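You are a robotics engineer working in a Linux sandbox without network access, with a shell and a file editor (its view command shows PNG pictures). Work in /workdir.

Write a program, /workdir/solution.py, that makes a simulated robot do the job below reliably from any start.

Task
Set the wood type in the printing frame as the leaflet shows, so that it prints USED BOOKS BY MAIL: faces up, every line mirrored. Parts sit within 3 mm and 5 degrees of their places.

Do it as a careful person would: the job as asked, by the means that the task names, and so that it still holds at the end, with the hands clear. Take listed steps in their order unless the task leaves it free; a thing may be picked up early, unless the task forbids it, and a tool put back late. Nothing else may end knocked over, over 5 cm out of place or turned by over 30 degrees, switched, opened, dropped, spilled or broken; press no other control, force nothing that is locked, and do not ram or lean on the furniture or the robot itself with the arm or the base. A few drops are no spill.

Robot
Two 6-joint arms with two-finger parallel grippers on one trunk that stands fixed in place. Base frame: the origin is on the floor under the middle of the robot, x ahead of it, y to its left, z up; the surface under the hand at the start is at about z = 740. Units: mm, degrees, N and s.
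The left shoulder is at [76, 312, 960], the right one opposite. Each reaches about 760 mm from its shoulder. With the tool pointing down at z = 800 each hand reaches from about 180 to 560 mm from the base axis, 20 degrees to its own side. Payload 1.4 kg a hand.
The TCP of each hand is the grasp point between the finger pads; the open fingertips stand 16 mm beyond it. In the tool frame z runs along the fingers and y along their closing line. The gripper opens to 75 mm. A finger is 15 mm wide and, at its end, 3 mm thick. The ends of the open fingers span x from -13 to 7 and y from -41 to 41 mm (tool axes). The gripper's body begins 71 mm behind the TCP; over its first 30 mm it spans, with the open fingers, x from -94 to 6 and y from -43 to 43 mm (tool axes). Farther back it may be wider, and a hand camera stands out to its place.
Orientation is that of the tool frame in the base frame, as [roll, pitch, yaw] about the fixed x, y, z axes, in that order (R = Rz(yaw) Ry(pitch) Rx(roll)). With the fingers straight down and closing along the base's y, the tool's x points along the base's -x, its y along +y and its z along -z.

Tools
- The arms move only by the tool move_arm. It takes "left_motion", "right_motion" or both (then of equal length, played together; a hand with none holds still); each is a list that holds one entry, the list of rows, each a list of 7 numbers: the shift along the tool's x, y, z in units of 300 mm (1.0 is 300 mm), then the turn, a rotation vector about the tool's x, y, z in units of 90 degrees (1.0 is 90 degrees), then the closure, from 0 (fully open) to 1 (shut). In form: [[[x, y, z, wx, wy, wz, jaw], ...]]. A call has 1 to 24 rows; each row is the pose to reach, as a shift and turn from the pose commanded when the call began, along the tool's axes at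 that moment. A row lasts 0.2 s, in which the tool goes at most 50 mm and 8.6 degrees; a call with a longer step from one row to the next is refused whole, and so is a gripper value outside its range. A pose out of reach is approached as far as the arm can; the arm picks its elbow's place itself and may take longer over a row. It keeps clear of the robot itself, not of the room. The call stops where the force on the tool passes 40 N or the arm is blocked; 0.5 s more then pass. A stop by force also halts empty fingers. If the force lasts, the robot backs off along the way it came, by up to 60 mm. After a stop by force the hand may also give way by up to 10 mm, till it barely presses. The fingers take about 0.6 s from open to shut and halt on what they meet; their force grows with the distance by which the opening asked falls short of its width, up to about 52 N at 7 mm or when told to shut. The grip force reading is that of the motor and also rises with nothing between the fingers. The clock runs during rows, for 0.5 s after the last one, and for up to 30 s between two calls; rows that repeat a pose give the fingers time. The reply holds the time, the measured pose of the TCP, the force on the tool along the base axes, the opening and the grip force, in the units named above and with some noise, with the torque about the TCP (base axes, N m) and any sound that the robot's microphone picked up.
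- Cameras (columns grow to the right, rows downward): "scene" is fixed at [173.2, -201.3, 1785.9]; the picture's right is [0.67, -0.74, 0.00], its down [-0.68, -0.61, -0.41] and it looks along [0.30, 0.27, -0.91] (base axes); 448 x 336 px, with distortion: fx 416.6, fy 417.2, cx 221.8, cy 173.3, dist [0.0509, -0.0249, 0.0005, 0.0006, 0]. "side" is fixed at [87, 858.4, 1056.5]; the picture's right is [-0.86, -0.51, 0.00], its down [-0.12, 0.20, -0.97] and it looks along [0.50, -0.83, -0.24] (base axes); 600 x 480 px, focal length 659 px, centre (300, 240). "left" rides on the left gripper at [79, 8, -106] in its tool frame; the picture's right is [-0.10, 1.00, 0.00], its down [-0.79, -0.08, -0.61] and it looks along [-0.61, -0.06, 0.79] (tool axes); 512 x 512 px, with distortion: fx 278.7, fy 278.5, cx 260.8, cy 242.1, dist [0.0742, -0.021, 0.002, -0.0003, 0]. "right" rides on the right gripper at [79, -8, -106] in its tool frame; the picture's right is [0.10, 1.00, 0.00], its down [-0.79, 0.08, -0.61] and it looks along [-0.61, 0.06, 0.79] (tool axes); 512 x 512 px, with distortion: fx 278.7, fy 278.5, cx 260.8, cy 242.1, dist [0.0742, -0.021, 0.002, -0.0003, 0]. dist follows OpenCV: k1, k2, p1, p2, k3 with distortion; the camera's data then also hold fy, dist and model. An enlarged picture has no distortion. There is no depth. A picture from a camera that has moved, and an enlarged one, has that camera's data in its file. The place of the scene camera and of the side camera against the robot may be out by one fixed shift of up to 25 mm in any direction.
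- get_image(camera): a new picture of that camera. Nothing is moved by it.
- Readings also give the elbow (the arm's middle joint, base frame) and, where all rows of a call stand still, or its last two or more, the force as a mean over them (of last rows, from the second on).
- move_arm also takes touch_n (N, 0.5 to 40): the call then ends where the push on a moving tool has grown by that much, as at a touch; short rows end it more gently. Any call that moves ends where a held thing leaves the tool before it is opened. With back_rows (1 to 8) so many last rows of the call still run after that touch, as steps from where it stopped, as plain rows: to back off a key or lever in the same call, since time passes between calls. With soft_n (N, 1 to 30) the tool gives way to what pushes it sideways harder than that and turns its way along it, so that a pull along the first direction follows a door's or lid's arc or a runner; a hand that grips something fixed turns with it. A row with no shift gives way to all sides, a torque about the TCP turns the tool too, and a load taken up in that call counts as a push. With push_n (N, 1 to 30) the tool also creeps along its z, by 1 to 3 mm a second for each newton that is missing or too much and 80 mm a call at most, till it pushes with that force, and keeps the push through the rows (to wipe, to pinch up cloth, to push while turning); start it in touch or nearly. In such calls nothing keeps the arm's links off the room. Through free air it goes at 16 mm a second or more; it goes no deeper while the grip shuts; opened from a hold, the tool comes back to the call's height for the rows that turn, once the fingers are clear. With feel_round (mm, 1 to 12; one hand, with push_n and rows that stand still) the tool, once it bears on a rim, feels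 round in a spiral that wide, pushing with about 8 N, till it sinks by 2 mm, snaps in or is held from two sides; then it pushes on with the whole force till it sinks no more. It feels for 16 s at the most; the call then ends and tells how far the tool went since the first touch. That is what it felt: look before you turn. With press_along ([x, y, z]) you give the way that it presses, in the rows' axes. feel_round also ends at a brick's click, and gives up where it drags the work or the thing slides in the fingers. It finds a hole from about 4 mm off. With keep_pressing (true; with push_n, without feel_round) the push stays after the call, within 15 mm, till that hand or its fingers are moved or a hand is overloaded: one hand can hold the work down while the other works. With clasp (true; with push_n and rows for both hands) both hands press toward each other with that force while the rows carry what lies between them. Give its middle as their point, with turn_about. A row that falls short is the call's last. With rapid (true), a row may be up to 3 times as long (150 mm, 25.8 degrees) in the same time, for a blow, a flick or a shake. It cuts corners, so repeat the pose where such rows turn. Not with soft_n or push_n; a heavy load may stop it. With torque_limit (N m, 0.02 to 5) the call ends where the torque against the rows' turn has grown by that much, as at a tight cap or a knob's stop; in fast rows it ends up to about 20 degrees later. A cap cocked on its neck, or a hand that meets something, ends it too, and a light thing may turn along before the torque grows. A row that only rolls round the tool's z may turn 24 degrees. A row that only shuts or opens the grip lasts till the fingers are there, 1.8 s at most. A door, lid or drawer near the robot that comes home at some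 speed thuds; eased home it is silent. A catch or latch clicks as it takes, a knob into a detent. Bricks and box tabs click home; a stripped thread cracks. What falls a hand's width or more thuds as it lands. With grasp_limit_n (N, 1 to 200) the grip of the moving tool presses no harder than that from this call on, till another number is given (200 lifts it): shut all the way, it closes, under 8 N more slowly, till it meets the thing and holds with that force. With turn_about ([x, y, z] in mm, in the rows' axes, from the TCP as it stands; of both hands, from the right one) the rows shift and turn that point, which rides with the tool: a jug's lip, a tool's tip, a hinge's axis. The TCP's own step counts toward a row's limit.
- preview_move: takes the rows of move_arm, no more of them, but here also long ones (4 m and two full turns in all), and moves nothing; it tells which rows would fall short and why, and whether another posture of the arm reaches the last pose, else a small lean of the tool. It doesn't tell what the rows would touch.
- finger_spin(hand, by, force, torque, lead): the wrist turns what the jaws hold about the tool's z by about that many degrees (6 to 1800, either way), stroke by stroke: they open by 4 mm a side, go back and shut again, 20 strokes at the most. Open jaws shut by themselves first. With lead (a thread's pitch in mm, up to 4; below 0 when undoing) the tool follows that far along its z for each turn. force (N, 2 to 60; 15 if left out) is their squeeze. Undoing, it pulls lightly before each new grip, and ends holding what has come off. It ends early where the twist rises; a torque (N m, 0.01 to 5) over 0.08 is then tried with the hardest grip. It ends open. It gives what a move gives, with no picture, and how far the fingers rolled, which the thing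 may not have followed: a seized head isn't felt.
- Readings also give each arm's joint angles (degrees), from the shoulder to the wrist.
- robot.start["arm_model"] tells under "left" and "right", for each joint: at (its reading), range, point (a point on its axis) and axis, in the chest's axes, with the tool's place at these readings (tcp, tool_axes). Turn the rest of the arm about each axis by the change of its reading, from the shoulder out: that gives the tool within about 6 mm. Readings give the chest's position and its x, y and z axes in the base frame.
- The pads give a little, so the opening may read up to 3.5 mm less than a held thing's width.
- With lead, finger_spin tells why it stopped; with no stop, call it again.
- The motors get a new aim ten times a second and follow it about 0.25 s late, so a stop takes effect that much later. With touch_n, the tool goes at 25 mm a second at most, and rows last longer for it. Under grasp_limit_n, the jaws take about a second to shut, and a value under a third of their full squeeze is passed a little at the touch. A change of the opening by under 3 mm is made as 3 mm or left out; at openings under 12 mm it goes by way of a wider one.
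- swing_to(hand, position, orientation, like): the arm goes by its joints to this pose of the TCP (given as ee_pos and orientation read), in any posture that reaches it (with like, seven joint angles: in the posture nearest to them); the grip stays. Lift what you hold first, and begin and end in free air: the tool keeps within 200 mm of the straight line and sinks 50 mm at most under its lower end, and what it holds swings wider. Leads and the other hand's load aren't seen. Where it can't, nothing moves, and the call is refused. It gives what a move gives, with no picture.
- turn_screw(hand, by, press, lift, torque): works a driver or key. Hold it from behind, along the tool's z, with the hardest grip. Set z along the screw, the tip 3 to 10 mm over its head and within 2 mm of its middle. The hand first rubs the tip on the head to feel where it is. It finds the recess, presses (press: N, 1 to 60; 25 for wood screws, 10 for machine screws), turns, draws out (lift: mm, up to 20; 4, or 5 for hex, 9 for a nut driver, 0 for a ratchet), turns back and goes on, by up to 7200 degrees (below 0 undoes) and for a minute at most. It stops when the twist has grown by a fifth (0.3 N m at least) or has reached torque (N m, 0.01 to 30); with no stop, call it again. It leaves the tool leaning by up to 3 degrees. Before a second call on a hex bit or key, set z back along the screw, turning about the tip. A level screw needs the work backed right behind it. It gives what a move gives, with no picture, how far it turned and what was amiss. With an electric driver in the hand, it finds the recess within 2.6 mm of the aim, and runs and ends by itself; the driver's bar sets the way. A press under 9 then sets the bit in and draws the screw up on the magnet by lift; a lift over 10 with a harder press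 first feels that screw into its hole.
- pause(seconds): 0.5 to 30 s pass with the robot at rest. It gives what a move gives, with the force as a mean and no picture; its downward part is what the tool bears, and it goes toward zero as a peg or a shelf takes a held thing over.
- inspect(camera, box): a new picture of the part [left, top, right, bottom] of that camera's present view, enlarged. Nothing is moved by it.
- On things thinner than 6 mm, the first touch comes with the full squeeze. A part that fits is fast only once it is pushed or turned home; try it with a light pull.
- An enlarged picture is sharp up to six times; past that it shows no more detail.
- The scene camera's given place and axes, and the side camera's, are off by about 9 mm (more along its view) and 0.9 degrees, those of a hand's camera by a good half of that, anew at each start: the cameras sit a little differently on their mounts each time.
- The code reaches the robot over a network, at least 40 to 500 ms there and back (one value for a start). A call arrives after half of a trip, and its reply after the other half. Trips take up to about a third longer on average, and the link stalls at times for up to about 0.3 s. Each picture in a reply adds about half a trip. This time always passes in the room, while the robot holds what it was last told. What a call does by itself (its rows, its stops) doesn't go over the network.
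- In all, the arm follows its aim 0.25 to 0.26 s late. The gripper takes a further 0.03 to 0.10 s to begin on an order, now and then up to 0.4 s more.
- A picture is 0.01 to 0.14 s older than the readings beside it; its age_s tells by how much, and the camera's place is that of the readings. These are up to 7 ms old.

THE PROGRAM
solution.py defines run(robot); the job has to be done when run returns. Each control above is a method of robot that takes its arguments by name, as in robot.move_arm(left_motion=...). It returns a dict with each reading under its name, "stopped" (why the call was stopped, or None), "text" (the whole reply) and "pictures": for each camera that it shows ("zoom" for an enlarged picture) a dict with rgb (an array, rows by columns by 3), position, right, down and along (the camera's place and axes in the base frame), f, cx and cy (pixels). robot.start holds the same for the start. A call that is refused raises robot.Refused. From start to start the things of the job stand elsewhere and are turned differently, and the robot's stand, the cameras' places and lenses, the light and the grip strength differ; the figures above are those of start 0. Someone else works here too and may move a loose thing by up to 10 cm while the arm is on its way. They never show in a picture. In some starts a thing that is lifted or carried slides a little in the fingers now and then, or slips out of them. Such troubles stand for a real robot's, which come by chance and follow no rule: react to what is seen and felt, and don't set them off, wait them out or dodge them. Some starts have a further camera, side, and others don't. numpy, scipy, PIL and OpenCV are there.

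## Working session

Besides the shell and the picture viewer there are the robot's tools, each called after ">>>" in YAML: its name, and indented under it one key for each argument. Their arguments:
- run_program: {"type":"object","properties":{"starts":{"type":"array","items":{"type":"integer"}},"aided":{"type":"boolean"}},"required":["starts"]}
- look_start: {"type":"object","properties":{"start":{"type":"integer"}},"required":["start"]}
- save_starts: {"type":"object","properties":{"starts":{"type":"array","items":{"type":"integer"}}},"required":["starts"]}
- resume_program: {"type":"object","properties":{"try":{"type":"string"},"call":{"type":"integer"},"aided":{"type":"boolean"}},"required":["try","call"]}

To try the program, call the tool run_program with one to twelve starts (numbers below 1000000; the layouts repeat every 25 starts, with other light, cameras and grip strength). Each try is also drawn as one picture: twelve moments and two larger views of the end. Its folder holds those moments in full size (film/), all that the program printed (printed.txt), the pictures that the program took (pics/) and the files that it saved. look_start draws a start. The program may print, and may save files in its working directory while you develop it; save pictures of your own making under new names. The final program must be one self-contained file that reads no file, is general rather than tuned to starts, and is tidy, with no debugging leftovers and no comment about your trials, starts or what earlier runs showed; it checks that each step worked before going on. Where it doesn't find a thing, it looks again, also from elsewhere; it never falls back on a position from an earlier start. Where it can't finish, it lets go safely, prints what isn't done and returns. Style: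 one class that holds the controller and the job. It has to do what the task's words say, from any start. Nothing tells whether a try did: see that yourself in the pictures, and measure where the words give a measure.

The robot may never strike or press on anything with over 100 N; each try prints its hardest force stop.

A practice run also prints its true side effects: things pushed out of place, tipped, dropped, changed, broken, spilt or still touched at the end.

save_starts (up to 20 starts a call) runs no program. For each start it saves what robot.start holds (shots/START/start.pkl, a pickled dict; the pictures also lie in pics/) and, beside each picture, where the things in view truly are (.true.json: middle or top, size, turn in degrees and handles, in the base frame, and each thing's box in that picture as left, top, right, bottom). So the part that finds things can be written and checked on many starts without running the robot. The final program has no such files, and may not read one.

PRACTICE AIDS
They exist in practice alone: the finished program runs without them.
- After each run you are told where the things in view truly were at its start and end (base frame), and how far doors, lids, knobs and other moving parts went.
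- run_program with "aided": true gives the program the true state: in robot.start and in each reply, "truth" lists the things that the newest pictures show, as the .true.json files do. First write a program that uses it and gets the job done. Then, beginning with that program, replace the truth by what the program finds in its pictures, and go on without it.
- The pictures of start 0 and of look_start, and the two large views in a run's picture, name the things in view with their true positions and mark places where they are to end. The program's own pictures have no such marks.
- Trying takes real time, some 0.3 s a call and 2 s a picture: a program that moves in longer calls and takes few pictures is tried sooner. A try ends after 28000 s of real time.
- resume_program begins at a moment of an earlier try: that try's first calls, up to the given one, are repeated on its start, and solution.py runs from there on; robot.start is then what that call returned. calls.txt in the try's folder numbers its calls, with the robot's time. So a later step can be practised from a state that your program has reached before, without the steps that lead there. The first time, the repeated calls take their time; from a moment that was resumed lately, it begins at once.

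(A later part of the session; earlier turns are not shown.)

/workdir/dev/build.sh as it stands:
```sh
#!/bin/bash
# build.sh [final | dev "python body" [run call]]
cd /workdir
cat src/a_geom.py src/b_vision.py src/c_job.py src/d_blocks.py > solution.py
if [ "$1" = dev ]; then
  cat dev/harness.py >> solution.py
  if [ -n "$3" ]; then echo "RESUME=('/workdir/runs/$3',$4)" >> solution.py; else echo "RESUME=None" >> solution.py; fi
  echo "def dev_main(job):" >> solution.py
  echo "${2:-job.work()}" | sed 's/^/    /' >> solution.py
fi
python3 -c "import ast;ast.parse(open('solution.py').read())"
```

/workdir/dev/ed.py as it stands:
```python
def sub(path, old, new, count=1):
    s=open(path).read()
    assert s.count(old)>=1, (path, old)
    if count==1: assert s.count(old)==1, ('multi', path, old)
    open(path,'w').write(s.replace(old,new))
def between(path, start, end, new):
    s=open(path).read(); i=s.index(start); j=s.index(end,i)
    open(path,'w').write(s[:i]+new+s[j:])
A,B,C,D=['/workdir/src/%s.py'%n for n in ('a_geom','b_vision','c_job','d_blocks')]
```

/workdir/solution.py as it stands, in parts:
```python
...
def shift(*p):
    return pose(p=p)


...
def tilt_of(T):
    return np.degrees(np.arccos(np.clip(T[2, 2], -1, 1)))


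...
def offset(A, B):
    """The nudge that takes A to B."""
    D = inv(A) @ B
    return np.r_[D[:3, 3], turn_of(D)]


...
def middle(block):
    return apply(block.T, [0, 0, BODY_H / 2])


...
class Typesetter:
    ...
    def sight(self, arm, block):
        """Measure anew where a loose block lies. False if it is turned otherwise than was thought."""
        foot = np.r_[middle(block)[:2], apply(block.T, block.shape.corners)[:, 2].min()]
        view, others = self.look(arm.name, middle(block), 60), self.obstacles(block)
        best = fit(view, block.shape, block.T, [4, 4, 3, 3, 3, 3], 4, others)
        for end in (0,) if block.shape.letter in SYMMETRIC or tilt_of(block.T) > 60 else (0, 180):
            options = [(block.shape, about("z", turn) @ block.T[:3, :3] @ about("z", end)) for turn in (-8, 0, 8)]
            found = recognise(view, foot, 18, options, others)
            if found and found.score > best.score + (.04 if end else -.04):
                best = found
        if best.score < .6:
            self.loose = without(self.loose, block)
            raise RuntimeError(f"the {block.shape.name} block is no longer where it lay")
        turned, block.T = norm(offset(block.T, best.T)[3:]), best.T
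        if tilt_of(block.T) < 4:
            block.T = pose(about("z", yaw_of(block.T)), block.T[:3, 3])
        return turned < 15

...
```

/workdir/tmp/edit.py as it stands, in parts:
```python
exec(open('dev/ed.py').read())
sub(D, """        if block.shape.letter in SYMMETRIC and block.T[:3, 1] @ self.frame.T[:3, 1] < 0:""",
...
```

>>> resume_program:
  try: "runs/044_start21"
  call: 508

```text
start 21: the program ran to its end; ended at 1395 s after 266 calls; force stops 0; side effects: none; picture: runs/052_start21/film.png
truly, at the start (base frame, mm): printing frame middle [540.0, -45.0, 749.0], turned 13.0 degrees; star block middle [635.0, 270.0, 756.0], turned -89.0 degrees; letter u block middle [529.0, 293.0, 756.0], turned -102.0 degrees; letter s block middle [475.0, 198.0, 756.0], turned -90.0 degrees; letter e block middle [555.0, 342.0, 756.0], turned -88.0 degrees; letter d block middle [475.0, -310.0, 756.0], turned -89.0 degrees; star block middle [635.0, -238.0, 756.0], turned -89.0 degrees; large letter b block middle [475.0, 342.0, 756.0], turned -87.0 degrees; large letter o block middle [555.0, -238.0, 756.0], turned -94.0 degrees; large letter o block middle [555.0, 198.0, 756.0], turned -95.0 degrees; large letter k block middle [475.0, -382.0, 756.0], turned -86.0 degrees; large letter s block middle [635.0, 342.0, 756.0], turned -89.0 degrees; letter b block middle [475.0, 270.0, 756.0], turned -87.0 degrees; letter y block middle [475.0, -238.0, 756.0], turned -92.0 degrees; blank block middle [555.0, -310.0, 754.0], turned -89.0 degrees; letter m block middle [635.0, 198.0, 756.0], turned -93.0 degrees
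truly, at the end (base frame, mm): printing frame middle [377.0, -44.0, 749.0], turned 14.0 degrees; star block middle [298.0, -3.0, 758.0], turned -166.0 degrees; letter u block middle [397.0, 21.0, 758.0], turned 14.0 degrees; letter s block middle [371.0, 15.0, 758.0], turned 14.0 degrees; letter e block middle [350.0, 10.0, 758.0], turned 14.0 degrees; letter d block middle [326.0, 4.0, 758.0], turned 14.0 degrees; star block middle [426.0, 29.0, 758.0], turned -166.0 degrees; large letter b block middle [441.0, -28.0, 758.0], turned 14.0 degrees; large letter o block middle [374.0, -45.0, 758.0], turned -166.0 degrees; large letter o block middle [408.0, -36.0, 758.0], turned -166.0 degrees; large letter k block middle [340.0, -53.0, 758.0], turned 14.0 degrees; large letter s block middle [310.0, -60.0, 758.0], turned 14.0 degrees; letter b block middle [475.0, 270.0, 756.0], turned -87.0 degrees; letter y block middle [475.0, -238.0, 756.0], turned -92.0 degrees; blank block middle [555.0, -310.0, 754.0], turned -89.0 degrees; letter m block middle [635.0, 198.0, 756.0], turned -93.0 degrees
0 advances 2 4.3214547538456145
1 advances 1 4.247483251344363
2 advances 1 4.030774009191589
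3 advances 1 5.823773852136696
4 advances 1 4.992634188642114
5 advances 1 4.688086404883279
6 advances 1 3.9478103028824876
7 advances 1 3.801150549232034
set 13 real 589 s; calls 774 ; mishaps 0
```

```bash
cd /workdir && awk -F'[][ ]' '$2>=533 && $2<=600' runs/052_start21/log.txt | grep -v "look \|CK\|row \|sight\|-> True" | cut -c1-215 | head -70
```

```text
[534 1008s]   drive right 24 <[ 368.2 -279.7  800.2] ty0.4 t0.0> miss [0.9 0.2 0.9] [-0.4  0.2  0. ] lead [-0.3 -0.4  0.3  0.2 -0.3  0. ] F [-1.3, -0.5, 0.4] w 51.5
[536 1011s]   drive right 2 <[ 368.3 -280.8  769.1] ty0.4 t0.0> miss [-0.2 -0.6 -0.1] [ 0.  -0.4 -0.2] lead [-0.3 -0.4  0.3  0.2 -0.3  0. ] F [-0.9, -0.5, -0.6] w 51.5
[537 1012s]   drive right 1 <[ 368.3 -280.8  769.1] ty0.4 t0.0> miss [-0.2 -0.6 -0.1] [ 0.  -0.4 -0.2] lead [-0.2  0.3  0.3  0.2  0.1  0.2] F [-0.4, -0.3, 0.2] w 51.5
[538 1014s]   grip right (0, 20) 35.5 16.0
[539 1016s]   drive right 1 <[ 368.1 -280.8  815.3] ty0.4 t0.2> miss [-0.1  0.1 -0.8] [0.  0.2 0.1] lead [ 0.   0.2  1.1  0.2 -0.   0.1] F [0.6, -0.5, 0.2] w 35.5
[539 1016s]  insert right slot(I,-54,-59)
[540 1019s]   drive right 9 <[ 344.8 -113.2  815.7] ty13.9 t9.0> miss [ 0.9 -0.   0.7] [ 0.1 -0.  -0. ] lead [-1.   0.2  0.4  0.1 -0.   0.2] F [-0.4, -0.1, -0.3] w 35.5
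[540 1019s]   align right slot(I,-54,-59) <[-49.3 -56.1  46.8] y0.0 t9.0> [2.50,4,4,3,..]
[541 1019s]     hold [  2.2   0.  -27.7  -0.3   1.8   0. ] score 0.99 9
[541 1019s]    held [ 8.6  2.8 41.8  8.3  1.4 -0. ]
[542 1022s]    drive right 1 <[ 341.9 -114.8  814.2] ty13.8 t9.9> miss [-0.   0.1 -0.6] [-0.1  0.5  0. ] lead [-0.9  0.2  1.2  0.2 -0.5  0.1] F [1.2, -0.4, -0.4] w 35.5
[543 1023s]    drive right 1 <[ 341.9 -114.8  814.2] ty13.8 t9.9> miss [-1.2 -0.3  0.7] [ 0.2 -0.3  0.1] lead [ 0.3  0.4  0.4  0.  -0.2  0. ] F [0.3, 0.4, 0.1] w 35.5
[544 1024s]    drive right 1 <[ 341.9 -114.8  814.2] ty13.8 t9.9> miss [0.5 0.3 1. ] [ 0.2 -0.5  0. ] lead [-0.2  0.1 -0.8 -0.2  0.3 -0. ] F [-0.3, -0.4, 0.1] w 35.5
[545 1025s]    drive right 1 <[ 341.9 -114.8  814.2] ty13.8 t9.9> miss [ 1.   0.5 -0.3] [-0.   0.1  0. ] lead [-1.3 -0.3 -0.5 -0.1  0.2 -0. ] F [-1.6, -0.3, -0.1] w 35.5
[546 1025s]     hold [  2.   -0.3 -27.3  -0.4   1.7  -0.2] score 0.99 8
[546 1025s]    held [ 6.   3.3 39.9  8.8  0.1 -0.1]
[546 1025s]    -> <[377.9 -43.7 740.6] y13.9 t0.6>
[547 1029s]   drive right 1 <[ 342.1 -115.2  791.8] ty13.9 t10.1> miss [-1.5 -1.  -0.5] [-0.2  0.1 -0.1] lead [0.2 0.7 0.1 0.1 0.1 0. ] F [-0.8, -0.1, 0.4] w 35.5
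[548 1030s]   drive right 1 <[ 342.1 -115.2  791.8] ty13.9 t10.1> miss [1.2 0.4 0.6] [-0.2  0.  -0.1] lead [-1.   0.2 -0.6  0.3  0.1  0.1] F [-0.7, -0.6, 0.2] w 35.5
[549 1031s]   drive right 1 <[ 342.1 -115.2  791.8] ty13.9 t10.1> miss [0.5 0.2 0.1] [-0.2  0.  -0.1] lead [-1.5  0.  -0.6  0.5  0.1  0.2] F [0.9, 0.7, 0.6] w 35.5
[549 1031s]   align right slot(I,-54,-59) <[-49.3 -56.1  24.8] y0.0 t9.0> [1.50,1.20,1.20,1.50,..]
[550 1031s]     hold [  1.8  -0.1 -27.2  -0.5   1.7  -0.3] score 0.94 8
[550 1031s]    held [ 5.8  2.3 17.2  8.8  0.1 -0.3]
[550 1031s]    -> <[377.2 -43.4 741.2] y14.1 t0.5>
[551 1038s]   drive right 10 <[ 342.2 -116.5  776. ] ty14.3 t1.8> miss [-1.3  2.2  1.2] [1.  0.2 0.2] lead [-1.5  0.  -0.6  0.5  0.1  0.2] F [0.2, 0.8, 2.0] w 35.5
[552 1038s]    hold [  2.    0.1 -28.1  -0.6   2.3  -0.3] score 1.0 8
[552 1038s]   held [ 5.1 -0.2  1.2  1.2  0.7  0.2]
[553 1042s]   drive right 3 <[ 336.1 -114.6  776.8] ty14.4 t2.4> miss [2.2 0.9 0.1] [ 0.8 -0.5  0.4] lead [-1.5  0.  -0.6  0.5  0.1  0.2] F [1.6, 0.6, 3.7] w 35.5
[553 1042s]   release right 4.50
[554 1043s]    grip right (np.float64(45.0),) 45.4 0.0
[555 1044s]    drive right 1 <[ 337.8 -112.3  803.7] ty14.7 t3.5> miss [-0.9 -0.9 -2.4] [ 0.3 -0.1 -0.1] lead [-0.6  0.9  1.7  0.1  0.2  0.2] F [-0.3, 0.3, -0.6] w 45.6
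[556 1044s]   seat slot(I,-54,-59) ok [ 4.3  0.2  0.  -0.1  0.   0.2] [1.0] face 0.87
[556 1044s] unseat slot(I,-54,-59)
[556 1044s] plan {shape=I T=<[ 345.4 -110.9  747. ] y13.9 t0.0>} None
[556 1044s]  -> {cost=5.14 way={arm=right hold=<[-2.   0.  29.5] ty0.0 t0.0> width=36.00 slack=8 cost=1.00 direct=True} rest=<[ 371. -282.  740.] y-0.0 t0.0>}
[556 1044s] pick {shape=I T=<[ 345.4 -110.9  747. ] y13.9 t0.0>} {arm=right hold=<[-2.   0.  29.5] ty0.0 t0.0> width=36.00 slack=8 cost=1.00 direct=True}
[557 1047s]  grip right (np.float64(52.0),) 52.5 0.0
[558 1049s]  drive right 4 <[ 343.5 -111.3  807.5] ty13.9 t0.0> miss [-0.5  0.4  1.8] [0.6 0.  0.4] lead [-0.2  0.5 -0.2 -0.4  0.2 -0.2] F [0.1, -0.2, -0.2] w 52.5
[560 1051s]  drive right 1 <[ 339.9 -112.9  809.3] ty14.3 t0.0> miss [-0.6 -0.4 -1. ] [-0.1  0.2  0.1] lead [ 0.4  0.9  0.9 -0.3 -0.  -0.3] F [0.3, 1.6, -0.8] w 52.5
[561 1053s]  drive right 1 <[ 339.9 -112.9  809.3] ty14.3 t0.0> miss [0.2 0.5 0.2] [-0.1  0.1  0.1] lead [ 0.2  0.3  0.7 -0.2 -0.1 -0.4] F [-0.3, 0.6, 0.0] w 52.5
[563 1055s]  drive right 2 <[ 340.  -112.7  778.4] ty14.2 t0.0> miss [ 0.2 -0.2  1.8] [ 0.1 -0.  -0.2] lead [ 0.2  0.3  0.7 -0.2 -0.1 -0.4] F [0.0, 0.1, 1.2] w 52.5
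[564 1056s]  drive right 1 <[ 340.  -112.7  778.4] ty14.2 t0.0> miss [ 0.1 -0.2  1.8] [ 0.   0.1 -0.2] lead [ 0.   0.5 -1.2 -0.3 -0.2 -0.2] F [-0.1, 0.0, 0.6] w 52.5
[565 1057s]  drive right 1 <[ 340.  -112.7  778.4] ty14.2 t0.0> miss [ 0.2 -0.3 -0.5] [ 0.   0.2 -0.3] lead [-0.2  0.9 -0.6 -0.3 -0.3  0.1] F [0.1, -1.2, 1.2] w 52.5
[566 1059s]  grip right (0, 20) 35.4 15.8
[567 1060s]  drive right 1 <[ 340.7 -113.1  815.6] ty13.9 t0.4> miss [ 0.8  0.1 -0.5] [-0.2 -0.1  0. ] lead [-1.   0.7 -0.1 -0.1 -0.2  0.1] F [-2.3, -0.6, 0.4] w 35.4
[567 1060s] put_down right <[ 371. -282.  740.] y-0.0 t0.0>
[568 1064s]  drive right 9 <[ 369.  -282.   800.5] ty0.0 t0.0> miss [-1.2  0.3  1.4] [-0.3 -0.2  0.1] lead [ 0.2  0.3 -1.5  0.2 -0.   0. ] F [-0.6, -0.7, -0.1] w 35.4
[569 1064s]  hold [  1.7   0.2 -30.8   0.5   1.4   0.1] score 0.96 1
[570 1065s]  drive right 1 <[ 368.5 -281.9  775.8] ty-0.1 t1.5> miss [-0.3  0.7 -0.1] [0.2 0.1 0.3] lead [ 0.2  0.3 -1.5  0.2 -0.   0. ] F [0.0, -0.7, 0.2] w 35.4
[571 1066s]  drive right 1 <[ 368.5 -281.9  772.3] ty-0.1 t1.5> miss [ 0.4  1.1 -0.5] [ 0.2 -0.   0.3] lead [ 0.2  0.3 -1.5  0.2 -0.   0. ] F [0.8, -0.3, 1.0] w 35.4
[572 1068s]  drive right 1 <[ 368.5 -281.9  769.3] ty-0.1 t1.5> miss [0.1 0.8 1.4] [0.2 0.2 0.3] lead [ 0.2  0.3 -1.5  0.2 -0.   0. ] F [-0.4, 0.1, 4.9] w 35.4
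[572 1068s]  release right 8
[573 1069s]   grip right (np.float64(52.0),) 52.4 0.1
[574 1070s]   drive right 1 <[ 368.3 -281.   802.4] ty0.1 t1.2> miss [ 0.2  0.3 -3. ] [0.  0.  0.1] lead [-0.1  0.   1.6  0.2 -0.1 -0.1] F [0.8, 0.3, -1.4] w 52.4
[574 1070s] advance slot(I,-54,-59)
[574 1070s]  plan {shape=I T=<[ 371.  -281.1  740. ] y0.3 t0.0>} slot(I,-54,-59)
[574 1070s]   -> {cost=1.00 way={arm=right hold=<[-2.  -0.  29.2] ty-0.0 t0.0> width=36.00 slack=8 cost=1.00 direct=True} rest=None}
[574 1070s]  pick {shape=I T=<[ 371.  -281.1  740. ] y0.3 t0.0>} {arm=right hold=<[-2.  -0.  29.2] ty-0.0 t0.0> width=36.00 slack=8 cost=1.00 direct=True}
[575 1071s]   grip right (np.float64(52.0),) 52.4 0.1
[576 1073s]   drive right 3 <[ 369.  -281.1  800.2] ty0.3 t0.0> miss [ 1.1 -0.1  1.8] [ 0.2 -0.4 -0.2] lead [-1.2  0.2 -0.4 -0.   0.3  0.1] F [1.2, -0.6, 0.8] w 52.4
[578 1075s]   drive right 2 <[ 368.8 -281.4  769. ] ty0.6 t0.0> miss [ 0.4  0.8 -0.2] [ 0.1  0.2 -0.1] lead [-1.2  0.2 -0.4 -0.   0.3  0.1] F [-0.4, 0.8, 0.1] w 52.4
[579 1076s]   drive right 1 <[ 368.8 -281.4  769. ] ty0.6 t0.0> miss [ 0.3  0.8 -0.3] [ 0.1  0.2 -0.1] lead [-1.5 -0.6 -0.1 -0.1  0.1  0.2] F [0.3, -0.8, -0.4] w 52.4
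[580 1078s]   grip right (0, 20) 35.5 16.3
[581 1080s]   drive right 1 <[ 369.2 -281.4  815.3] ty0.7 t0.2> miss [-1.  -0.5 -0.2] [0.  0.4 0.3] lead [-0.5 -0.1  0.2 -0.1 -0.2 -0.1] F [0.5, -0.7, -0.1] w 35.5
[581 1080s]  insert right slot(I,-54,-59)
[582 1083s]   drive right 9 <[ 344.8 -113.2  815.7] ty13.9 t9.0> miss [-0.1  0.3 -0.5] [-0.  -0.3  0.2] lead [-0.4 -0.4  0.7 -0.1  0.  -0.2] F [1.9, 0.6, 0.4] w 35.5
[582 1083s]   align right slot(I,-54,-59) <[-49.3 -56.1  46.8] y0.0 t9.0> [2.50,4,4,3,..]
[583 1083s]     hold [  1.2  -0.  -27.8   0.    1.6   0.2] score 0.91 8
[583 1083s]    held [ 7.3  2.9 40.2  8.2  1.1  0.2]
[583 1083s]    -> <[376.8 -42.3 741. ] y14.2 t0.7>
```

```bash
cd /workdir && grep -h "seat slot([LIA]," runs/044_start2[14]/log.txt runs/03[5-9]*/log.txt | cut -c1-110 | head -24; grep "held \[\|seat slot\|drive right 3 " runs/052_start21/log.txt | grep -B2 "seat slot" | cut -c1-150 | tail -28
```

```text
[508 963s]   seat slot(L,-72,-59) ok [ 1.7 -0.   0.1 -0.  -0.  -0.2] [1.0] face 0.86
[523 932s]   seat slot(L,-72,-59) ok [ 3.  -0.5  0.1  0.3  0.1 -0.2] [0.94] face 0.87
[1185 2359s]  seat slot(L,-72,-59) ok [ 1.2 -0.1  0.   0.  -0.  -0.2] [0.98] face 0.84
[1185 2359s]  seat slot(I,-54,-59) ok [ 1.1 -0.3  0.   0.1 -0.  -0. ] [1.0] face 0.74
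[1185 2359s]  seat slot(A,-34,-59) ok [ 1.   0.   0.  -0.1 -0.   0. ] [0.98] face 0.89
[1253 2543s]  seat slot(L,-72,-59) ok [ 0.9  0.2  0.1 -0.1  0.1 -0.2] [0.99] face 0.8
[1255 2546s]  seat slot(I,-54,-59) ok [ 1.   0.2  0.  -0.2 -0.1 -0.1] [1.0] face 0.64
[1257 2548s]  seat slot(A,-34,-59) ok [ 1.   0.1  0.1 -0.2 -0.1 -0.1] [0.99] face 0.74
[472 868s]  seat slot(L,-72,-59) None [ 1.4  0.   3.  -0.1  0.1 -0. ] [0.01, 0.01] face 0.85
[472 868s]  seat slot(I,-54,-59) None [ 0.8  0.1  4.1 -4.4 -0.   0. ] [0.01, 0.08] face 0.85
[472 868s]  seat slot(A,-34,-59) None [ 0.9  0.2  4.2 -4.6 -0.   0.1] [0.01, 0.07] face 0.85
[541 1005s]   seat slot(L,-72,-59) ok [ 3.4 -0.   0.1  0.2  0.  -0.3] [0.77, 0.85] face 0.83
[583 1078s]   seat slot(I,-54,-59) ok [ 5.2 -0.   0.  -0.   0.   0.8] [1.0] face 0.82
[607 1125s]   seat slot(A,-34,-59) ok [ 1.8  0.   0.1 -0.  -0.1 -0. ] [0.98] face 0.73
[732 1375s]  seat slot(L,-72,-59) ok [ 1.1  0.1  0.  -0.  -0.  -0. ] [0.96] face 0.78
[732 1375s]  seat slot(I,-54,-59) ok [ 1.1  0.1  0.  -0.  -0.  -0.2] [0.99] face 0.82
[732 1375s]  seat slot(A,-34,-59) ok [ 1.  -0.1  0.   0.1 -0.  -0.2] [0.96] face 0.9
[789 1530s]  seat slot(L,-72,-59) ok [ 0.9  0.1  0.  -0.2  0.  -0.1] [0.83, 0.81] face 0.87
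[791 1535s]  seat slot(I,-54,-59) ok [ 1.   0.  -0.  -0.1  0.   0. ] [0.97] face 0.7
[793 1538s]  seat slot(A,-34,-59) ok [ 1.   0.1  0.1 -0.3  0.  -0. ] [0.96] face 0.8
[482 886s]   seat slot(L,-72,-59) ok [ 1.6 -0.1  0.  -0.  -0.4 -0. ] [0.94] face 0.86
[528 958s]   seat slot(I,-54,-59) ok [ 4.5  0.  -0.1  0.  -0.5  0. ] [0.91] face 0.87
[564 1029s]   seat slot(A,-34,-59) ok [ 2.   0.  -0.1 -0.1 -0.1  0.1] [0.94] face 0.87
[701 1290s]  seat slot(L,-72,-59) ok [ 1.  -0.2 -0.   0.1  0.1  0.2] [1.0] face 0.87
[608 1129s]   held [ 6.2  0.  -0.9  1.1  1.1  0.1]
[609 1132s]   drive right 3 <[ 335.5 -115.1  779.1] ty14.1 t2.8> miss [2.5 1.  0.4] [ 0.4 -0.8 -0. ] lead [-0.6  0.1 -0.6  0.1 -0.1  0.1] F [2.4, 1.0,
[612 1135s]   seat slot(I,-54,-59) ok [ 4.  -0.1  0.   0.1  0.   0.3] [0.86, 0.85] face 0.86
[612 1135s] unseat slot(I,-54,-59)
--
[645 1188s]   held [ 7.3 -0.2  1.6  1.2  0.8 -0.2]
[646 1191s]   drive right 3 <[ 335.7 -115.6  775.8] ty14.0 t2.7> miss [3.9 1.8 1. ] [ 0.9 -0.5  0.2] lead [ 0.7 -0.6 -0.7  0.1 -0.  -0.1] F [2.3, 1.7,
[649 1194s]   seat slot(I,-54,-59) ok [ 5.8 -0.1  0.  -0.   0.1  0. ] [0.95] face 0.88
[649 1194s] unseat slot(I,-54,-59)
--
[670 1228s]   held [ 6.3 -0.2 -0.3  1.1  1.6  0. ]
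[671 1232s]   drive right 3 <[ 334.9 -115.5  777. ] ty14.2 t2.7> miss [3.5 1.4 0.6] [ 0.3 -0.7  0.1] lead [ 0.   0.1  0.4  0.1 -0.1  0. ] F [0.4, 0.4,
[674 1234s]   seat slot(I,-54,-59) ok [ 5.   0.  -0.  -0.   0.   0.4] [0.87, 0.84] face 0.86
[674 1234s] unseat slot(I,-54,-59)
--
[708 1288s]   held [ 6.2 -0.2  0.6  0.9  0.4 -0.1]
[709 1292s]   drive right 3 <[ 336.  -115.3  776.4] ty14.4 t1.6> miss [2.5 1.4 0.4] [ 0.3 -0.5 -0. ] lead [-1.  -0.7 -0.2 -0.1 -0.2 -0.3] F [1.0, 0.7,
[712 1294s]   seat slot(I,-54,-59) ok [ 4.7 -0.2  0.   0.1  0.   0.3] [0.87, 0.82] face 0.87
[712 1294s] unseat slot(I,-54,-59)
--
[731 1326s]   held [ 6.  -0.  -0.9  1.2  2.1 -0.2]
[732 1330s]   drive right 3 <[ 336.  -114.9  776.8] ty14.2 t3.2> miss [2.6 0.9 0.3] [ 0.4 -0.3 -0.2] lead [ 0.1 -0.9 -0.1  0.1 -0.  -0.2] F [0.7, 1.2,
[735 1332s]   seat slot(I,-54,-59) ok [ 3.9 -0.1  0.   0.1  0.   0.5] [0.92] face 0.84
[735 1332s] unseat slot(I,-54,-59)
--
[770 1388s]   held [ 5.2  0.1  0.1  1.5  1.  -0.1]
[771 1392s]   drive right 3 <[ 335.9 -116.   776.3] ty13.9 t2.5> miss [2.  1.7 0.5] [ 0.6 -0.3 -0. ] lead [-1.4 -0.9  0.2  0.   0.2 -0.2] F [0.0, -0.2
[774 1394s]   seat slot(I,-54,-59) ok [ 3.8 -0.  -0.   0.1  0.  -0.5] [0.94] face 0.87
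```

```bash
cd /workdir && dev/build.sh dev 'fell(job); job.work()' 044_start21 508; awk 'length>120' src/*.py
```

```text
(no output)
```

>>> resume_program:
  try: "runs/044_start21"
  call: 508

```text
start 21: the program ran to its end; ended at 2309 s after 577 calls; force stops 0; side effects: none; picture: runs/053_start21/film.png
truly, at the start (base frame, mm): printing frame middle [540.0, -45.0, 749.0], turned 13.0 degrees; star block middle [635.0, 270.0, 756.0], turned -89.0 degrees; letter u block middle [529.0, 293.0, 756.0], turned -102.0 degrees; letter s block middle [475.0, 198.0, 756.0], turned -90.0 degrees; letter e block middle [555.0, 342.0, 756.0], turned -88.0 degrees; letter d block middle [475.0, -310.0, 756.0], turned -89.0 degrees; star block middle [635.0, -238.0, 756.0], turned -89.0 degrees; large letter b block middle [475.0, 342.0, 756.0], turned -87.0 degrees; large letter o block middle [555.0, -238.0, 756.0], turned -94.0 degrees; large letter o block middle [555.0, 198.0, 756.0], turned -95.0 degrees; large letter k block middle [475.0, -382.0, 756.0], turned -86.0 degrees; large letter s block middle [635.0, 342.0, 756.0], turned -89.0 degrees; letter b block middle [475.0, 270.0, 756.0], turned -87.0 degrees; letter y block middle [475.0, -238.0, 756.0], turned -92.0 degrees; blank block middle [555.0, -310.0, 754.0], turned -89.0 degrees; letter m block middle [635.0, 198.0, 756.0], turned -93.0 degrees
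truly, at the end (base frame, mm): printing frame middle [535.0, -40.0, 749.0], turned 15.0 degrees; star block middle [455.0, -1.0, 758.0], turned -165.0 degrees; letter u block middle [553.0, 25.0, 758.0], turned 15.0 degrees; letter s block middle [528.0, 19.0, 758.0], turned 15.0 degrees; letter e block middle [506.0, 13.0, 758.0], turned 15.0 degrees; letter d block middle [483.0, 6.0, 758.0], turned 15.0 degrees; star block middle [582.0, 34.0, 758.0], turned -165.0 degrees; large letter b block middle [599.0, -23.0, 758.0], turned 15.0 degrees; large letter o block middle [531.0, -41.0, 758.0], turned -165.0 degrees; large letter o block middle [566.0, -32.0, 758.0], turned -165.0 degrees; large letter k block middle [498.0, -50.0, 758.0], turned 15.0 degrees; large letter s block middle [469.0, -58.0, 758.0], turned 15.0 degrees; letter b block middle [616.0, -79.0, 758.0], turned 15.0 degrees; letter y block middle [592.0, -85.0, 758.0], turned 15.0 degrees; blank block middle [572.0, -91.0, 756.0], turned -165.0 degrees; letter m block middle [548.0, -97.0, 758.0], turned 15.0 degrees
felling 34
Taking stock again: the I block is not seen to sit in its slot.
Taking stock again: the I block is not to be seen.
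Taking stock again: the fingers missed the I block.
The type is set, and the frame stands 6 mm from where it stood.
set 18 real 828 s; calls 1085 ; mishaps 5
```

```bash
cd /workdir && grep "advance slot\|-> {cost\|!!\|leaning\|unseat\|take_stock\|seat slot(I\|seat slot(L\|survey\|examine \[" runs/053_start21/log.txt | grep -v CK | cut -c1-235 | head -60
```

```text
[508 0s] take_stock
[513 970s]  survey
[520 970s] advance slot(I,-54,-59)
[520 970s]   -> {cost=8.90 way={arm=right hold=<[ 3.8 -0.  22.8] ty-90.0 t28.3> width=13.00 slack=8 cost=3.80 direct=False} rest=<[ 371.  -282.   740.1] y-0.0 t0.3>}
[535 1005s] advance slot(I,-54,-59)
[535 1005s]   -> {cost=1.00 way={arm=right hold=<[-2.   0.  29.2] ty0.0 t0.0> width=36.00 slack=8 cost=1.00 direct=True} rest=None}
[560 1051s]   seat slot(I,-54,-59) None [ 1.1 -0.2  3.   0.6 -0.  -0.2] [0.23, 0.27] face 0
[562 1055s]    seat slot(I,-54,-59) None [-0.7 -0.1  2.7  0.1 -0.3  0.6] [0.47, 0.31] face 0
[566 1069s]    seat slot(I,-54,-59) None [ 3.8  0.2  4.2 -4.5 -0.   1. ] [0.53, 0.6] face 0
[566 1069s]   !! insert RuntimeError('the I block is not seen to sit in its slot')
[566 1069s]  !! advance RuntimeError('the I block is not seen to sit in its slot')
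[566 1069s] take_stock
[574 1090s]   seat slot(I,-54,-59) None [-0.8 -0.1  2.7  0.1 -0.3  0.6] [0.36, 0.31] face 0
[578 1104s]   seat slot(I,-54,-59) ok [ 3.8  0.2  4.4 -4.6 -0.1  0.7] [0.51, 0.68] face 0.74
[578 1104s]  survey
[587 1114s]  seat slot(L,-72,-59) ok [ 1.8  0.1 -0.  -0.  -0.   0.2] [1.0] face 0.86
[587 1114s]  seat slot(I,-54,-59) None [-0.4  0.   3.9 -4.2 -0.6  0.2] [0.59, 0.79] face 0.86
[589 1124s]   seat slot(I,-54,-59) None [-0.7  0.   2.7 -0.1 -0.3  0.6] [0.38, 0.31] face 0.86
[593 1140s]   seat slot(I,-54,-59) None [ 4. -0.  6.  0. -0.  0.] [0.44, 0.49] face 0.86
[593 1140s] advance slot(I,-54,-59)
[593 1140s]  !! advance RuntimeError('the I block is not to be seen')
[593 1140s] take_stock
[601 1164s]   seat slot(I,-54,-59) None [-0.8 -0.   2.6 -0.1 -0.3  0.5] [0.4, 0.31] face 0.86
[605 1179s]   seat slot(I,-54,-59) None [ 3.8  0.2  4.2 -4.6 -0.1  0.9] [0.5, 0.57] face 0.86
[605 1179s]  survey
[618 1188s]   examine [444.2 439.5 740. ]
[618 1188s]   examine [444.2 492.  740. ]
[618 1188s]   examine [504.2 439.5 740. ]
[618 1188s]   examine [504.2 492.  740. ]
[618 1188s]   examine [624.2 582.8 740. ]
[618 1188s]   examine [ 355.8 -104.7  768. ]
[628 1218s]    leaning [622, 624, 626, 628] [ 355.8 -104.7  766. ] [I] -> {shape=I T=<[ 345.  -111.6  754.8] y13.5 t96.6> score=0.89 gain=596.87} 9 s
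[630 1235s] advance slot(I,-54,-59)
[630 1235s]   -> {cost=inf way=None rest=None}
[630 1235s]  unseat slot(L,-72,-59)
[630 1235s] advance slot(L,-72,-59)
[630 1235s]   -> {cost=5.15 way={arm=right hold=<[-2.   0.  29.5] ty0.0 t0.0> width=36.00 slack=8 cost=1.00 direct=True} rest=<[ 371. -282.  740.] y-0.0 t0.0>}
[647 1260s] advance slot(L,-72,-59)
[647 1260s]   -> {cost=47.80 way={arm=right hold=<[-2.  11.5 14.5] y89.5 t90.0> width=23.00 slack=8 cost=1.57 direct=False} rest=<[324.   94.  746.7] y59.5 t90.0>}
[661 1286s]   examine [328.8 104.6 751.5]
[674 1320s]    leaning [667, 670, 672, 674] [328.8 104.6 766. ] [I] -> {shape=I T=<[319.2  95.6 748.4] y61.1 t94.5> score=0.91 gain=733.82} 9 s
[677 1337s]  seat slot(L,-72,-59) None [ 1. -0.  3.  0.  0.  0.] [0.0, 0.0] face 0.72
[679 1345s]   seat slot(L,-72,-59) None [ 0.4 -0.   3.  -0.  -0.1  0.1] [0.0, 0.0] face 0.72
[683 1360s]   seat slot(L,-72,-59) None [ 1.2 -0.   3.  -0.   0.  -0. ] [0.0, 0.0] face 0.72
[683 1360s]  seat slot(I,-54,-59) None [ 1.   0.   2.9 -0.1  0.   0. ] [0.0, 0.0] face 0.72
[685 1364s]   seat slot(I,-54,-59) None [ 1.1  0.2  4.2 -4.6  0.  -0. ] [0.0, 0.06] face 0.72
[689 1378s]   seat slot(I,-54,-59) None [ 1.1 -0.   3.   0.   0.  -0. ] [0.0, 0.0] face 0.72
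[689 1378s] advance slot(L,-72,-59)
[689 1378s]   -> {cost=0.00 way={arm=right hold=<[-2.  0. 25.] ty-0.0 t0.0> width=36.00 slack=8 cost=0.00 direct=True} rest=None}
[709 1414s]   seat slot(L,-72,-59) ok [ 4.  -0.   0.1  0.1 -0.  -0.2] [0.89, 0.85] face 0.81
[709 1414s] advance slot(I,-54,-59)
[709 1414s]   -> {cost=16.69 way={arm=left hold=<[ 4.  -0.  20.9] ty-0.0 t59.5> width=36.00 slack=8 cost=5.42 direct=False} rest=<[324.   94.  742.1] y-120.0 t18.5>}
[720 1444s]   !! pick RuntimeError('the fingers missed the I block')
[720 1444s]  !! advance RuntimeError('the fingers missed the I block')
[720 1444s] take_stock
[728 1462s]   seat slot(I,-54,-59) None [ 1.9  0.   2.8 -0.2  0.1  0.3] [0.25, 0.32] face 0.81
[732 1478s]   seat slot(I,-54,-59) None [ 2.6  0.   3.9  3.6  0.3 -1.4] [0.31, 0.25] face 0.81
[732 1478s]  survey
[746 1488s]   examine [325.8 104.2 740. ]
[757 1518s]    leaning [750, 753, 755, 757] [325.8 104.2 766. ] [I] -> {shape=I T=<[319.   95.6 748.2] y-118.7 t93.0> score=0.96 gain=734.11} 9 s
```

```bash
cd /workdir && awk -F'[][ ]' '$2>=709 && $2<=722' runs/053_start21/log.txt | grep -v "CK" | cut -c1-235; awk -F'[][ ]' '$2>=757 && $2<=830' runs/053_start21/log.txt | grep "advance slot\|-> {cost\|!!\|leaning\|grip .* (0\|hold \[" | cut -c1-215;  awk -F'[][ ]' '$2>=661 && $2<=673' runs/050_start24/log.txt | tail -12 | cut -c1-215; ls runs/053_start21/v | sort -n | awk -F. '$1>709 && $1<722'
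```

```text
[709 1414s]    look right [ 324.2 -116.1  759. ] 90 f 509
[709 1414s]   row [-2.9  0.3  1.2  0.4  0.3  0.2] 0.81 7
[709 1414s]   seat slot(L,-72,-59) ok [ 4.  -0.   0.1  0.1 -0.  -0.2] [0.89, 0.85] face 0.81
[709 1414s] advance slot(I,-54,-59)
[709 1414s]  plan {shape=I T=<[319.2  95.6 748.4] y61.1 t94.5> score=0.91 gain=733.82} slot(I,-54,-59)
[709 1414s]   -> {cost=16.69 way={arm=left hold=<[ 4.  -0.  20.9] ty-0.0 t59.5> width=36.00 slack=8 cost=5.42 direct=False} rest=<[324.   94.  742.1] y-120.0 t18.5>}
[709 1414s]  pick {shape=I T=<[319.2  95.6 748.4] y61.1 t94.5> score=0.91 gain=733.82} {arm=left hold=<[ 4.  -0.  20.9] ty-0.0 t59.5> width=36.00 slack=8 cost=5.42 direct=False}
[710 1423s]   grip left (np.float64(52.0),) 52.0 0.0
[711 1428s]   drive right 15 <[ 260. -400.  910.] ty0.0 t0.0> miss [ 0.9 -0.2 -0.2] [ 0.1 -0.2 -0. ] lead [-0.9  0.4 -0.7  0.  -0.  -0.1] F [-0.2, 0.1, -0.8] w 45.6
[713 1434s]   drive left 22 <[326.8 108.8 794.2] ty60.7 t35.0> miss [-0.4  1.3  0.4] [ 0.2 -0.3  0.2] lead [ 0.5 -0.4 -0.6 -0.1  0.1 -0.1] F [-0.1, 0.3, 0.6] w 52.0
[713 1434s]   sight left {shape=I T=<[319.2  95.6 748.4] y61.1 t94.5> score=0.91 gain=733.82}
[714 1434s]    look left [324.1 104.3 747.6] 60 f 761
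[714 1434s]    -> True
[715 1436s]   drive left 1 <[324.6 108.2 800.4] ty61.2 t34.8> miss [ 0.2 -1.2 -0.8] [-0.1 -0.2 -0.1] lead [ 0.3  0.8  0.2 -0.   0.2  0. ] F [-0.8, 0.3, 0.0] w 52.0
[716 1437s]   drive left 1 <[324.6 108.2 800.4] ty61.2 t34.8> miss [ 0.2 -0.1 -0.1] [-0.  -0.1  0. ] lead [ 0.1  0.9  0.3  0.   0.3 -0. ] F [0.2, 0.2, 0.2] w 52.0
[716 1437s]   sight left {shape=I T=<[317.   95.1 754.5] y62.1 t94.3> score=0.91 gain=733.82}
[717 1437s]    look left [321.8 103.8 753.8] 60 f 761
[717 1437s]    -> True
[718 1439s]   drive left 2 <[324.4 108.1 770.1] ty61.1 t34.6> miss [0.8 0.3 1.1] [ 0.1  0.3 -0.1] lead [ 0.1  0.9  0.3  0.   0.3 -0. ] F [-0.1, 0.3, 0.4] w 52.0
[719 1440s]   drive left 1 <[324.4 108.1 770.1] ty61.1 t34.6> miss [0.7 0.3 1.1] [ 0.1  0.3 -0.1] lead [-0.5  0.7 -0.9 -0.1  0.1  0. ] F [-0.7, 0.3, 0.0] w 52.0
[720 1444s]   grip left (0, 20) 0.0 32.5
[720 1444s]   !! pick RuntimeError('the fingers missed the I block')
[720 1444s]  !! advance RuntimeError('the fingers missed the I block')
[720 1444s] take_stock
[720 1444s]  free_hands
[721 1445s]   grip left (24,) 24.0 0.1
[722 1447s]   drive left 1 <[325.  108.3 803.8] ty61.3 t34.7> miss [-0.4 -0.5 -1.6] [-0. -0. -0.] lead [-0.1  1.2  0.7 -0.1  0.1  0. ] F [-0.3, 0.8, 0.2] w 24.0
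[722 1447s]  find_frame
[757 1518s]    leaning [750, 753, 755, 757] [325.8 104.2 766. ] [I] -> {shape=I T=<[319.   95.6 748.2] y-118.7 t93.0> score=0.96 gain=734.11} 9 s
[766 1559s] advance slot(I,-54,-59)
[766 1559s]   -> {cost=18.26 way={arm=left hold=<[-5.5 -0.  23.3] ty-180.0 t52.0> width=36.00 slack=8 cost=6.41 direct=False} rest=<[371.  235.  741.9] y-90.0 t17.0>}
[773 1579s]   grip left (0, 20) 35.0 15.8
[778 1594s]   hold [  7.9  -0.3 -14.7  -0.4   9.6  -0.1] score 0.87 1
[795 1630s]    leaning [788, 791, 793, 795] [369.5 233.3 766. ] [I] -> {shape=I T=<[370.7 237.6 739.1] y89.8 t1.1> score=0.96 gain=331.39} 9 s
[795 1630s] advance slot(I,-54,-59)
[795 1630s]   -> {cost=3.18 way={arm=left hold=<[-2.   0.  29.2] ty180.0 t0.2> width=36.00 slack=8 cost=1.10 direct=True} rest=None}
[803 1658s]   grip left (0, 20) 35.5 15.6
[806 1664s]     hold [ -3.6   0.3 -28.   -0.   -2.   -0.2] score 0.96 9
[808 1668s]     hold [ -3.5   0.6 -28.7  -0.   -2.1  -0.1] score 0.99 2
[811 1671s]     hold [ -3.2   0.6 -28.3   0.1  -2.1  -0.2] score 0.96 8
[813 1676s]    hold [ -3.8   0.7 -29.    0.5  -2.1  -0.4] score 0.89 8
[817 1682s] advance slot(A,-34,-59)
[817 1682s]   -> {cost=1.38 way={arm=right hold=<[-1.9  0.  25. ] ty-0.0 t0.3> width=36.00 slack=8 cost=1.38 direct=True} rest=None}
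[826 1707s]   grip right (0, 20) 35.7 16.3
[830 1716s]     hold [  4.3   0.3 -22.6   0.2   0.9   0.5] score 0.93 9
[667 1234s]   sight right {shape=I T=<[ 230.  -141.1  755.9] y61.4 t92.8> score=0.74 gain=514.12}
[668 1234s]    look right [ 225.2 -149.9  755.4] 60 f 686
[668 1234s]    -> True
[669 1236s]   drive right 2 <[ 229.6 -147.7  771.9] ty62.8 t29.4> miss [ 0.3 -0.5  2.9] [-0.1  0.2 -0.4] lead [-0.9 -2.4  1.4  0.1  0.4 -0. ] F [-0.2, 0.0, -0.6] w 53.0
[670 1237s]   drive right 1 <[ 229.6 -147.7  771.9] ty62.8 t29.4> miss [ 0.4 -0.6  2.9] [-0.1  0.2 -0.4] lead [-1.3 -1.7 -1.6  0.2  0.2  0.3] F [0.2, 0.2, -0.2] w 53.0
[671 1238s]   drive right 1 <[ 229.6 -147.7  771.9] ty62.8 t29.4> miss [-0.  -0.6  2. ] [-0.3  0.3 -0.2] lead [-1.3 -1.1 -3.5  0.5 -0.1  0.5] F [-1.1, 0.2, 6.0] w 52.9
[672 1239s]   drive right 1 <[ 229.6 -147.7  771.9] ty62.8 t29.4> miss [ 0.1 -0.5  1.4] [-0.3  0.1  0. ] lead [-1.4 -0.5 -4.9  0.9 -0.2  0.4] F [1.5, 1.7, 8.8] w 52.8
[673 1242s]   grip right (0, 20) 0.0 9.7
[673 1242s]   !! pick RuntimeError('the fingers missed the I block')
[673 1242s]  !! advance RuntimeError('the fingers missed the I block')
[673 1242s] Traceback (most recent call last):
[673 1242s] CK end
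714.pkl
717.pkl
```

```bash
cd /workdir && S=500 python3 dev/multi.py 053_start21/714 053_start21/717 050_start24/668; grep -n "^def recognise(" -A32 src/b_vision.py; python3 - <<'EOF'
import pickle,numpy as np
np.set_printoptions(precision=1,suppress=True)
for f in ('053_start21/v/714','053_start21/v/717'):
    v=pickle.load(open(f'/workdir/runs/{f}.pkl','rb'))
    for x in v['fits']: print(f[-3:],x[2][:3,3],x[3][:3,3],round(x[4],2))
EOF
```

```text
420:def recognise(view, centre, half, options, others):
421-    """The block that best explains the picture near centre, or None."""
422-    tried = []
423-    guesses = match_blocks(view, centre, half, options)
424-    for guess in guesses:
425-        if len(tried) == 4 or guess.score < max(.4, guesses[0].score - .12):
426-            break
427-        if any(b.shape is guess.shape and norm(offset(b.T, guess.T)[3:]) < 25 for b in tried):
428-            continue
429-        block = fit(view, guess.shape, guess.T, [8, 8, 5, 2, 2, 10], 3, others)
430-        block.rank = block.score + guess.score
431-        tried.append(block)
432-    best = max(tried, key=lambda b: b.rank, default=None)
433-    return best if best and best.score > .6 else None
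434-
435-
436-def wood_maps(view, centre, half, res, bodies):
437-    """Level maps about centre: wood (1) or none (-1) in the picture, and where the bodies would show wood.
438-
439-    A brown reglet in the shade can pass for wood, so what shows there counts less.
440-    """
441-    image, valid = rectify(view, centre, half, res)
442-    way = grid(centre, half, res).reshape(-1, 3) - view.T[:3, 3]
443-    stuff = cast(bodies, view.T[:3, 3], way / norm(way, axis=1, keepdims=True))[1].reshape(valid.shape)
444-    seen = np.minimum(2 * woodness(image) - 1, np.where(stuff == BROWN, .35, 1))
445-    return seen * valid, (stuff == WOOD).astype(np.float32)
446-
447-
448-def leaning_guesses(views, centre, half, shape):
449-    """Poses of a block that lies any way up near centre, ranked by how much of the unknown wood they explain."""
450-    res, size, rises = 2.5, 16, range(-16, 25, 8)
451-    blocks = [NS(shape=shape, T=pose(R, centre - R @ [0, 0, BODY_H / 2])) for R in ANY_WAY]
452-    scores = 0
714 [319.2  95.6 748.4] [317.7  94.8 748.7] 0.67
714 [318.   94.4 748.4] [317.   95.1 754.5] 0.83
717 [317.   95.1 754.5] [316.9  95.  755.1] 0.83
717 [317.   95.1 754.5] [316.9  94.9 755.2] 0.83
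```

View /workdir/tmp/show.png

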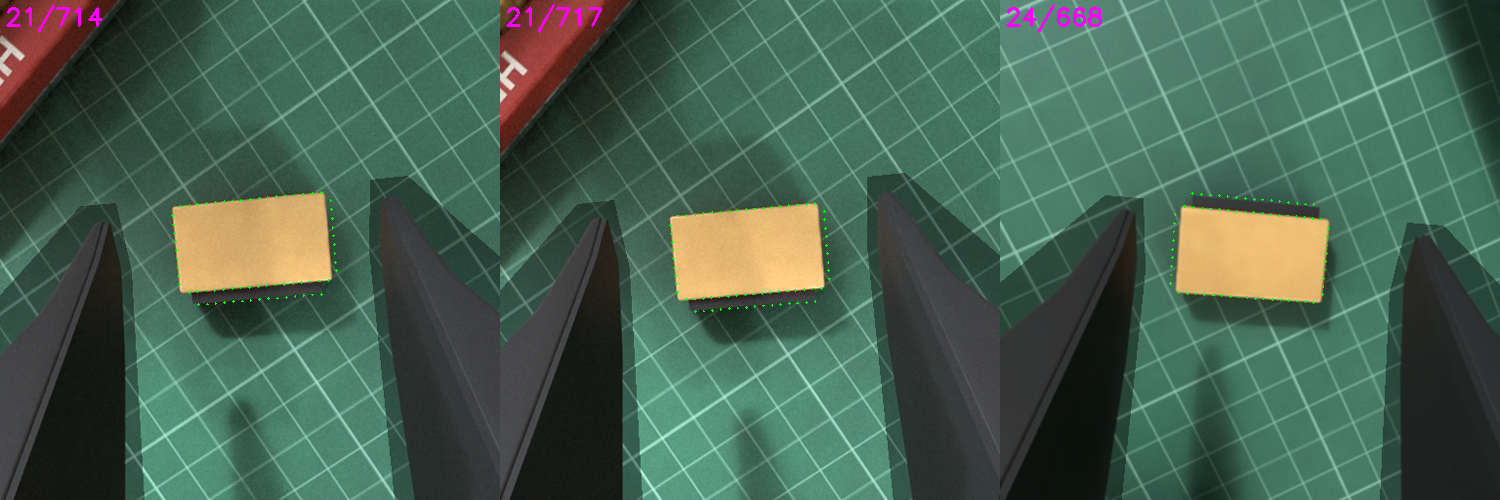

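```bash
cd /workdir && python3 - <<'EOF'
exec(open('dev/ed.py').read())
sub(D,'''        turned, block.T = norm(offset(block.T, best.T)[3:]), best.T
''','''        if tilt_of(best.T) > 60:        # one picture of a bare side tells little of how high it lies
            ray = middle(best) - view.T[:3, 3]
            best.T = shift(*ray * (middle(block) - middle(best))[2] / ray[2]) @ best.T
        turned, block.T = norm(offset(block.T, best.T)[3:]), best.T
''')
EOF
dev/build.sh; awk 'length>120' solution.py; cp solution.py tmp/solution_054.py; rm -rf tmp/src_054; cp -r src tmp/src_054; diff tmp/solution_043.py solution.py
```

```text
246c246
<     shape.letter, shape.width, shape.depth = letter, width, depth
---
>     shape.letter, shape.width, shape.depth, shape.narrow = letter, width, depth, width < BODY_H
723a724
> NARROW_BITE = 6.8                   # a narrow block tips easily, so it has to stand on the floor before it is let go
727a729,730
> TILTS = 0, 10, -10, 20, -20, 28, -28, 36    # how the hand may lean in a grip
> STEEP_TILTS = -35, 41               # a narrow block that lies on its side needs these to be stood up
791a795,799
>     def bare_table(self, point):
>         """Whether nothing stands on the table around point."""
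>         return (abs(point[1]) < CLUTTER_Y - 30 and not self.on_frame(point, 40)
>                 and all(norm((point - middle(block))[:2]) > 70 for block in self.loose))
> 
797c805,807
<             if (body[:, 2] < np.where(body[:, 0] < BEAM_FRONT, BEAM_TOP, self.table + 36)).any():
---
>             if (body[:, 2] < np.where(body[:, 0] < BEAM_FRONT, BEAM_TOP, self.table + 21)).any():
>                 return np.inf
>             if not all(self.bare_table(point) for point in body[body[:, 2] < self.table + 36]):
1119c1129
<                     if slot.seat is not None and slot.shape.width > 20]
---
>                     if slot.seat is not None and not slot.shape.narrow]
1342a1353,1355
>         if tilt_of(best.T) > 60:        # one picture of a bare side tells little of how high it lies
>             ray = middle(best) - view.T[:3, 3]
>             best.T = shift(*ray * (middle(block) - middle(best))[2] / ray[2]) @ best.T
1370c1383,1384
<         for (axis, level), sign, tilt in product(closings, (1, -1), (0, 10, -10, 20, -20, 28, -28, 36)):
---
>         tilts = TILTS + STEEP_TILTS if block.shape.narrow and tilt_of(block.T) > 45 else TILTS
>         for (axis, level), sign, tilt in product(closings, (1, -1), tilts):
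1381c1395,1396
<             for (along, height), bite, slack in product(spots, (min(deepest, 2 * top - 5), 9, 6.5), (8, 5, 3)):
---
>             bites = sorted({min(bite, deepest, 2 * top - 5) for bite in (deepest, 9, 6.5)}, reverse=True)
>             for (along, height), bite, slack in product(spots, bites, (8, 5, 3)):
1416c1431,1433
<         tilt = min(range(-28, 37), key=lambda tilt: tilt_of(pose(downward(0, tilt)) @ hold) + abs(tilt) / 50)
---
>         tilts = STEEP_TILTS if block.shape.narrow else TILTS
>         tilt = min(range(min(tilts), max(tilts) + 1),
>                    key=lambda tilt: tilt_of(pose(downward(0, tilt)) @ hold) + abs(tilt) / 50)
1428a1446,1451
>     def righting_cost(self, T):
>         """How hard it is to lean a hand far toward the face of a block that has tipped over at T, to stand it up."""
>         heading, place = np.degrees(np.arctan2(T[1, 2], T[0, 2])), np.r_[T[:2, 3], self.table + 24]
>         hands = [pose(downward(heading + 180 * (tilt > 0), tilt), place) for tilt in STEEP_TILTS]
>         return min(12, *(self.table_cost(arm, hand) for arm in self.arms.values() for hand in hands))
> 
1431a1455
>         tipping = 19 if block.shape.narrow else 42
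1435a1460
>             rest.cost += 12 * (tilt_of(rest.T) > tipping)
1440c1465,1467
<             if rest.cost < best.cost and onward and tilt_of(rest.T) < 30:
---
>             if rest.cost < best.cost and tilt_of(rest.T) > tipping:
>                 rest.cost += self.righting_cost(rest.T)
>             elif rest.cost < best.cost and onward:
1449c1476
<         for way in self.grips(block, BITE) if slot else ():
---
>         for way in self.grips(block, NARROW_BITE if block.shape.narrow else BITE) if slot else ():
1605c1632
<             depth = max(FLOOR + .5, RIM - bite)
---
>             depth = max(FLOOR - 1, RIM - bite)
1615,1616c1642,1643
<                 snug = pushed if slot.shape.width > 20 else max(pushed, clear - 4.5)     # a narrow block tips easily
<                 heights = [max(depth, block[2, 3]) + .7] * 2 + [depth]
---
>                 snug = max(pushed, clear - 4.5) if slot.shape.narrow else pushed
>                 heights = [max(depth, block[2, 3], FLOOR) + .7] * 2 + [depth]
1739a1767,1770
>             gaps = [norm(middle(block) - apply(self.frame.T @ s.seat, [0, 0, BODY_H / 2])) if s.seat is not None
>                     else np.inf for s in self.slots]
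>             if min(gaps) < 50:
>                 return self.unseat(self.slots[np.argmin(gaps)])
```

```bash
cd /workdir && ls runs | sed 's/.*start//' | sort -n | uniq | tr '\n' ' '; df -h /workdir | tail -1; du -sh runs
```

```text
0 1 2 3 4 5 6 7 8 9 10 11 12 13 14 15 16 17 18 19 20 21 22 23 24 29 30 31 32 33 34 35 36 50 51 52 53 54 55 56 57 58 59 60 61 75 76 77 78 79 80 81 82 83 84 85 86 100 101 102 103 104 105 106 107 108 109 125 126 127 128 129 130 131 132 133 134 135 136 150 151 153 155 157 160 161 /dev/vda        252G   27G   55G  34% /
26G	runs
```

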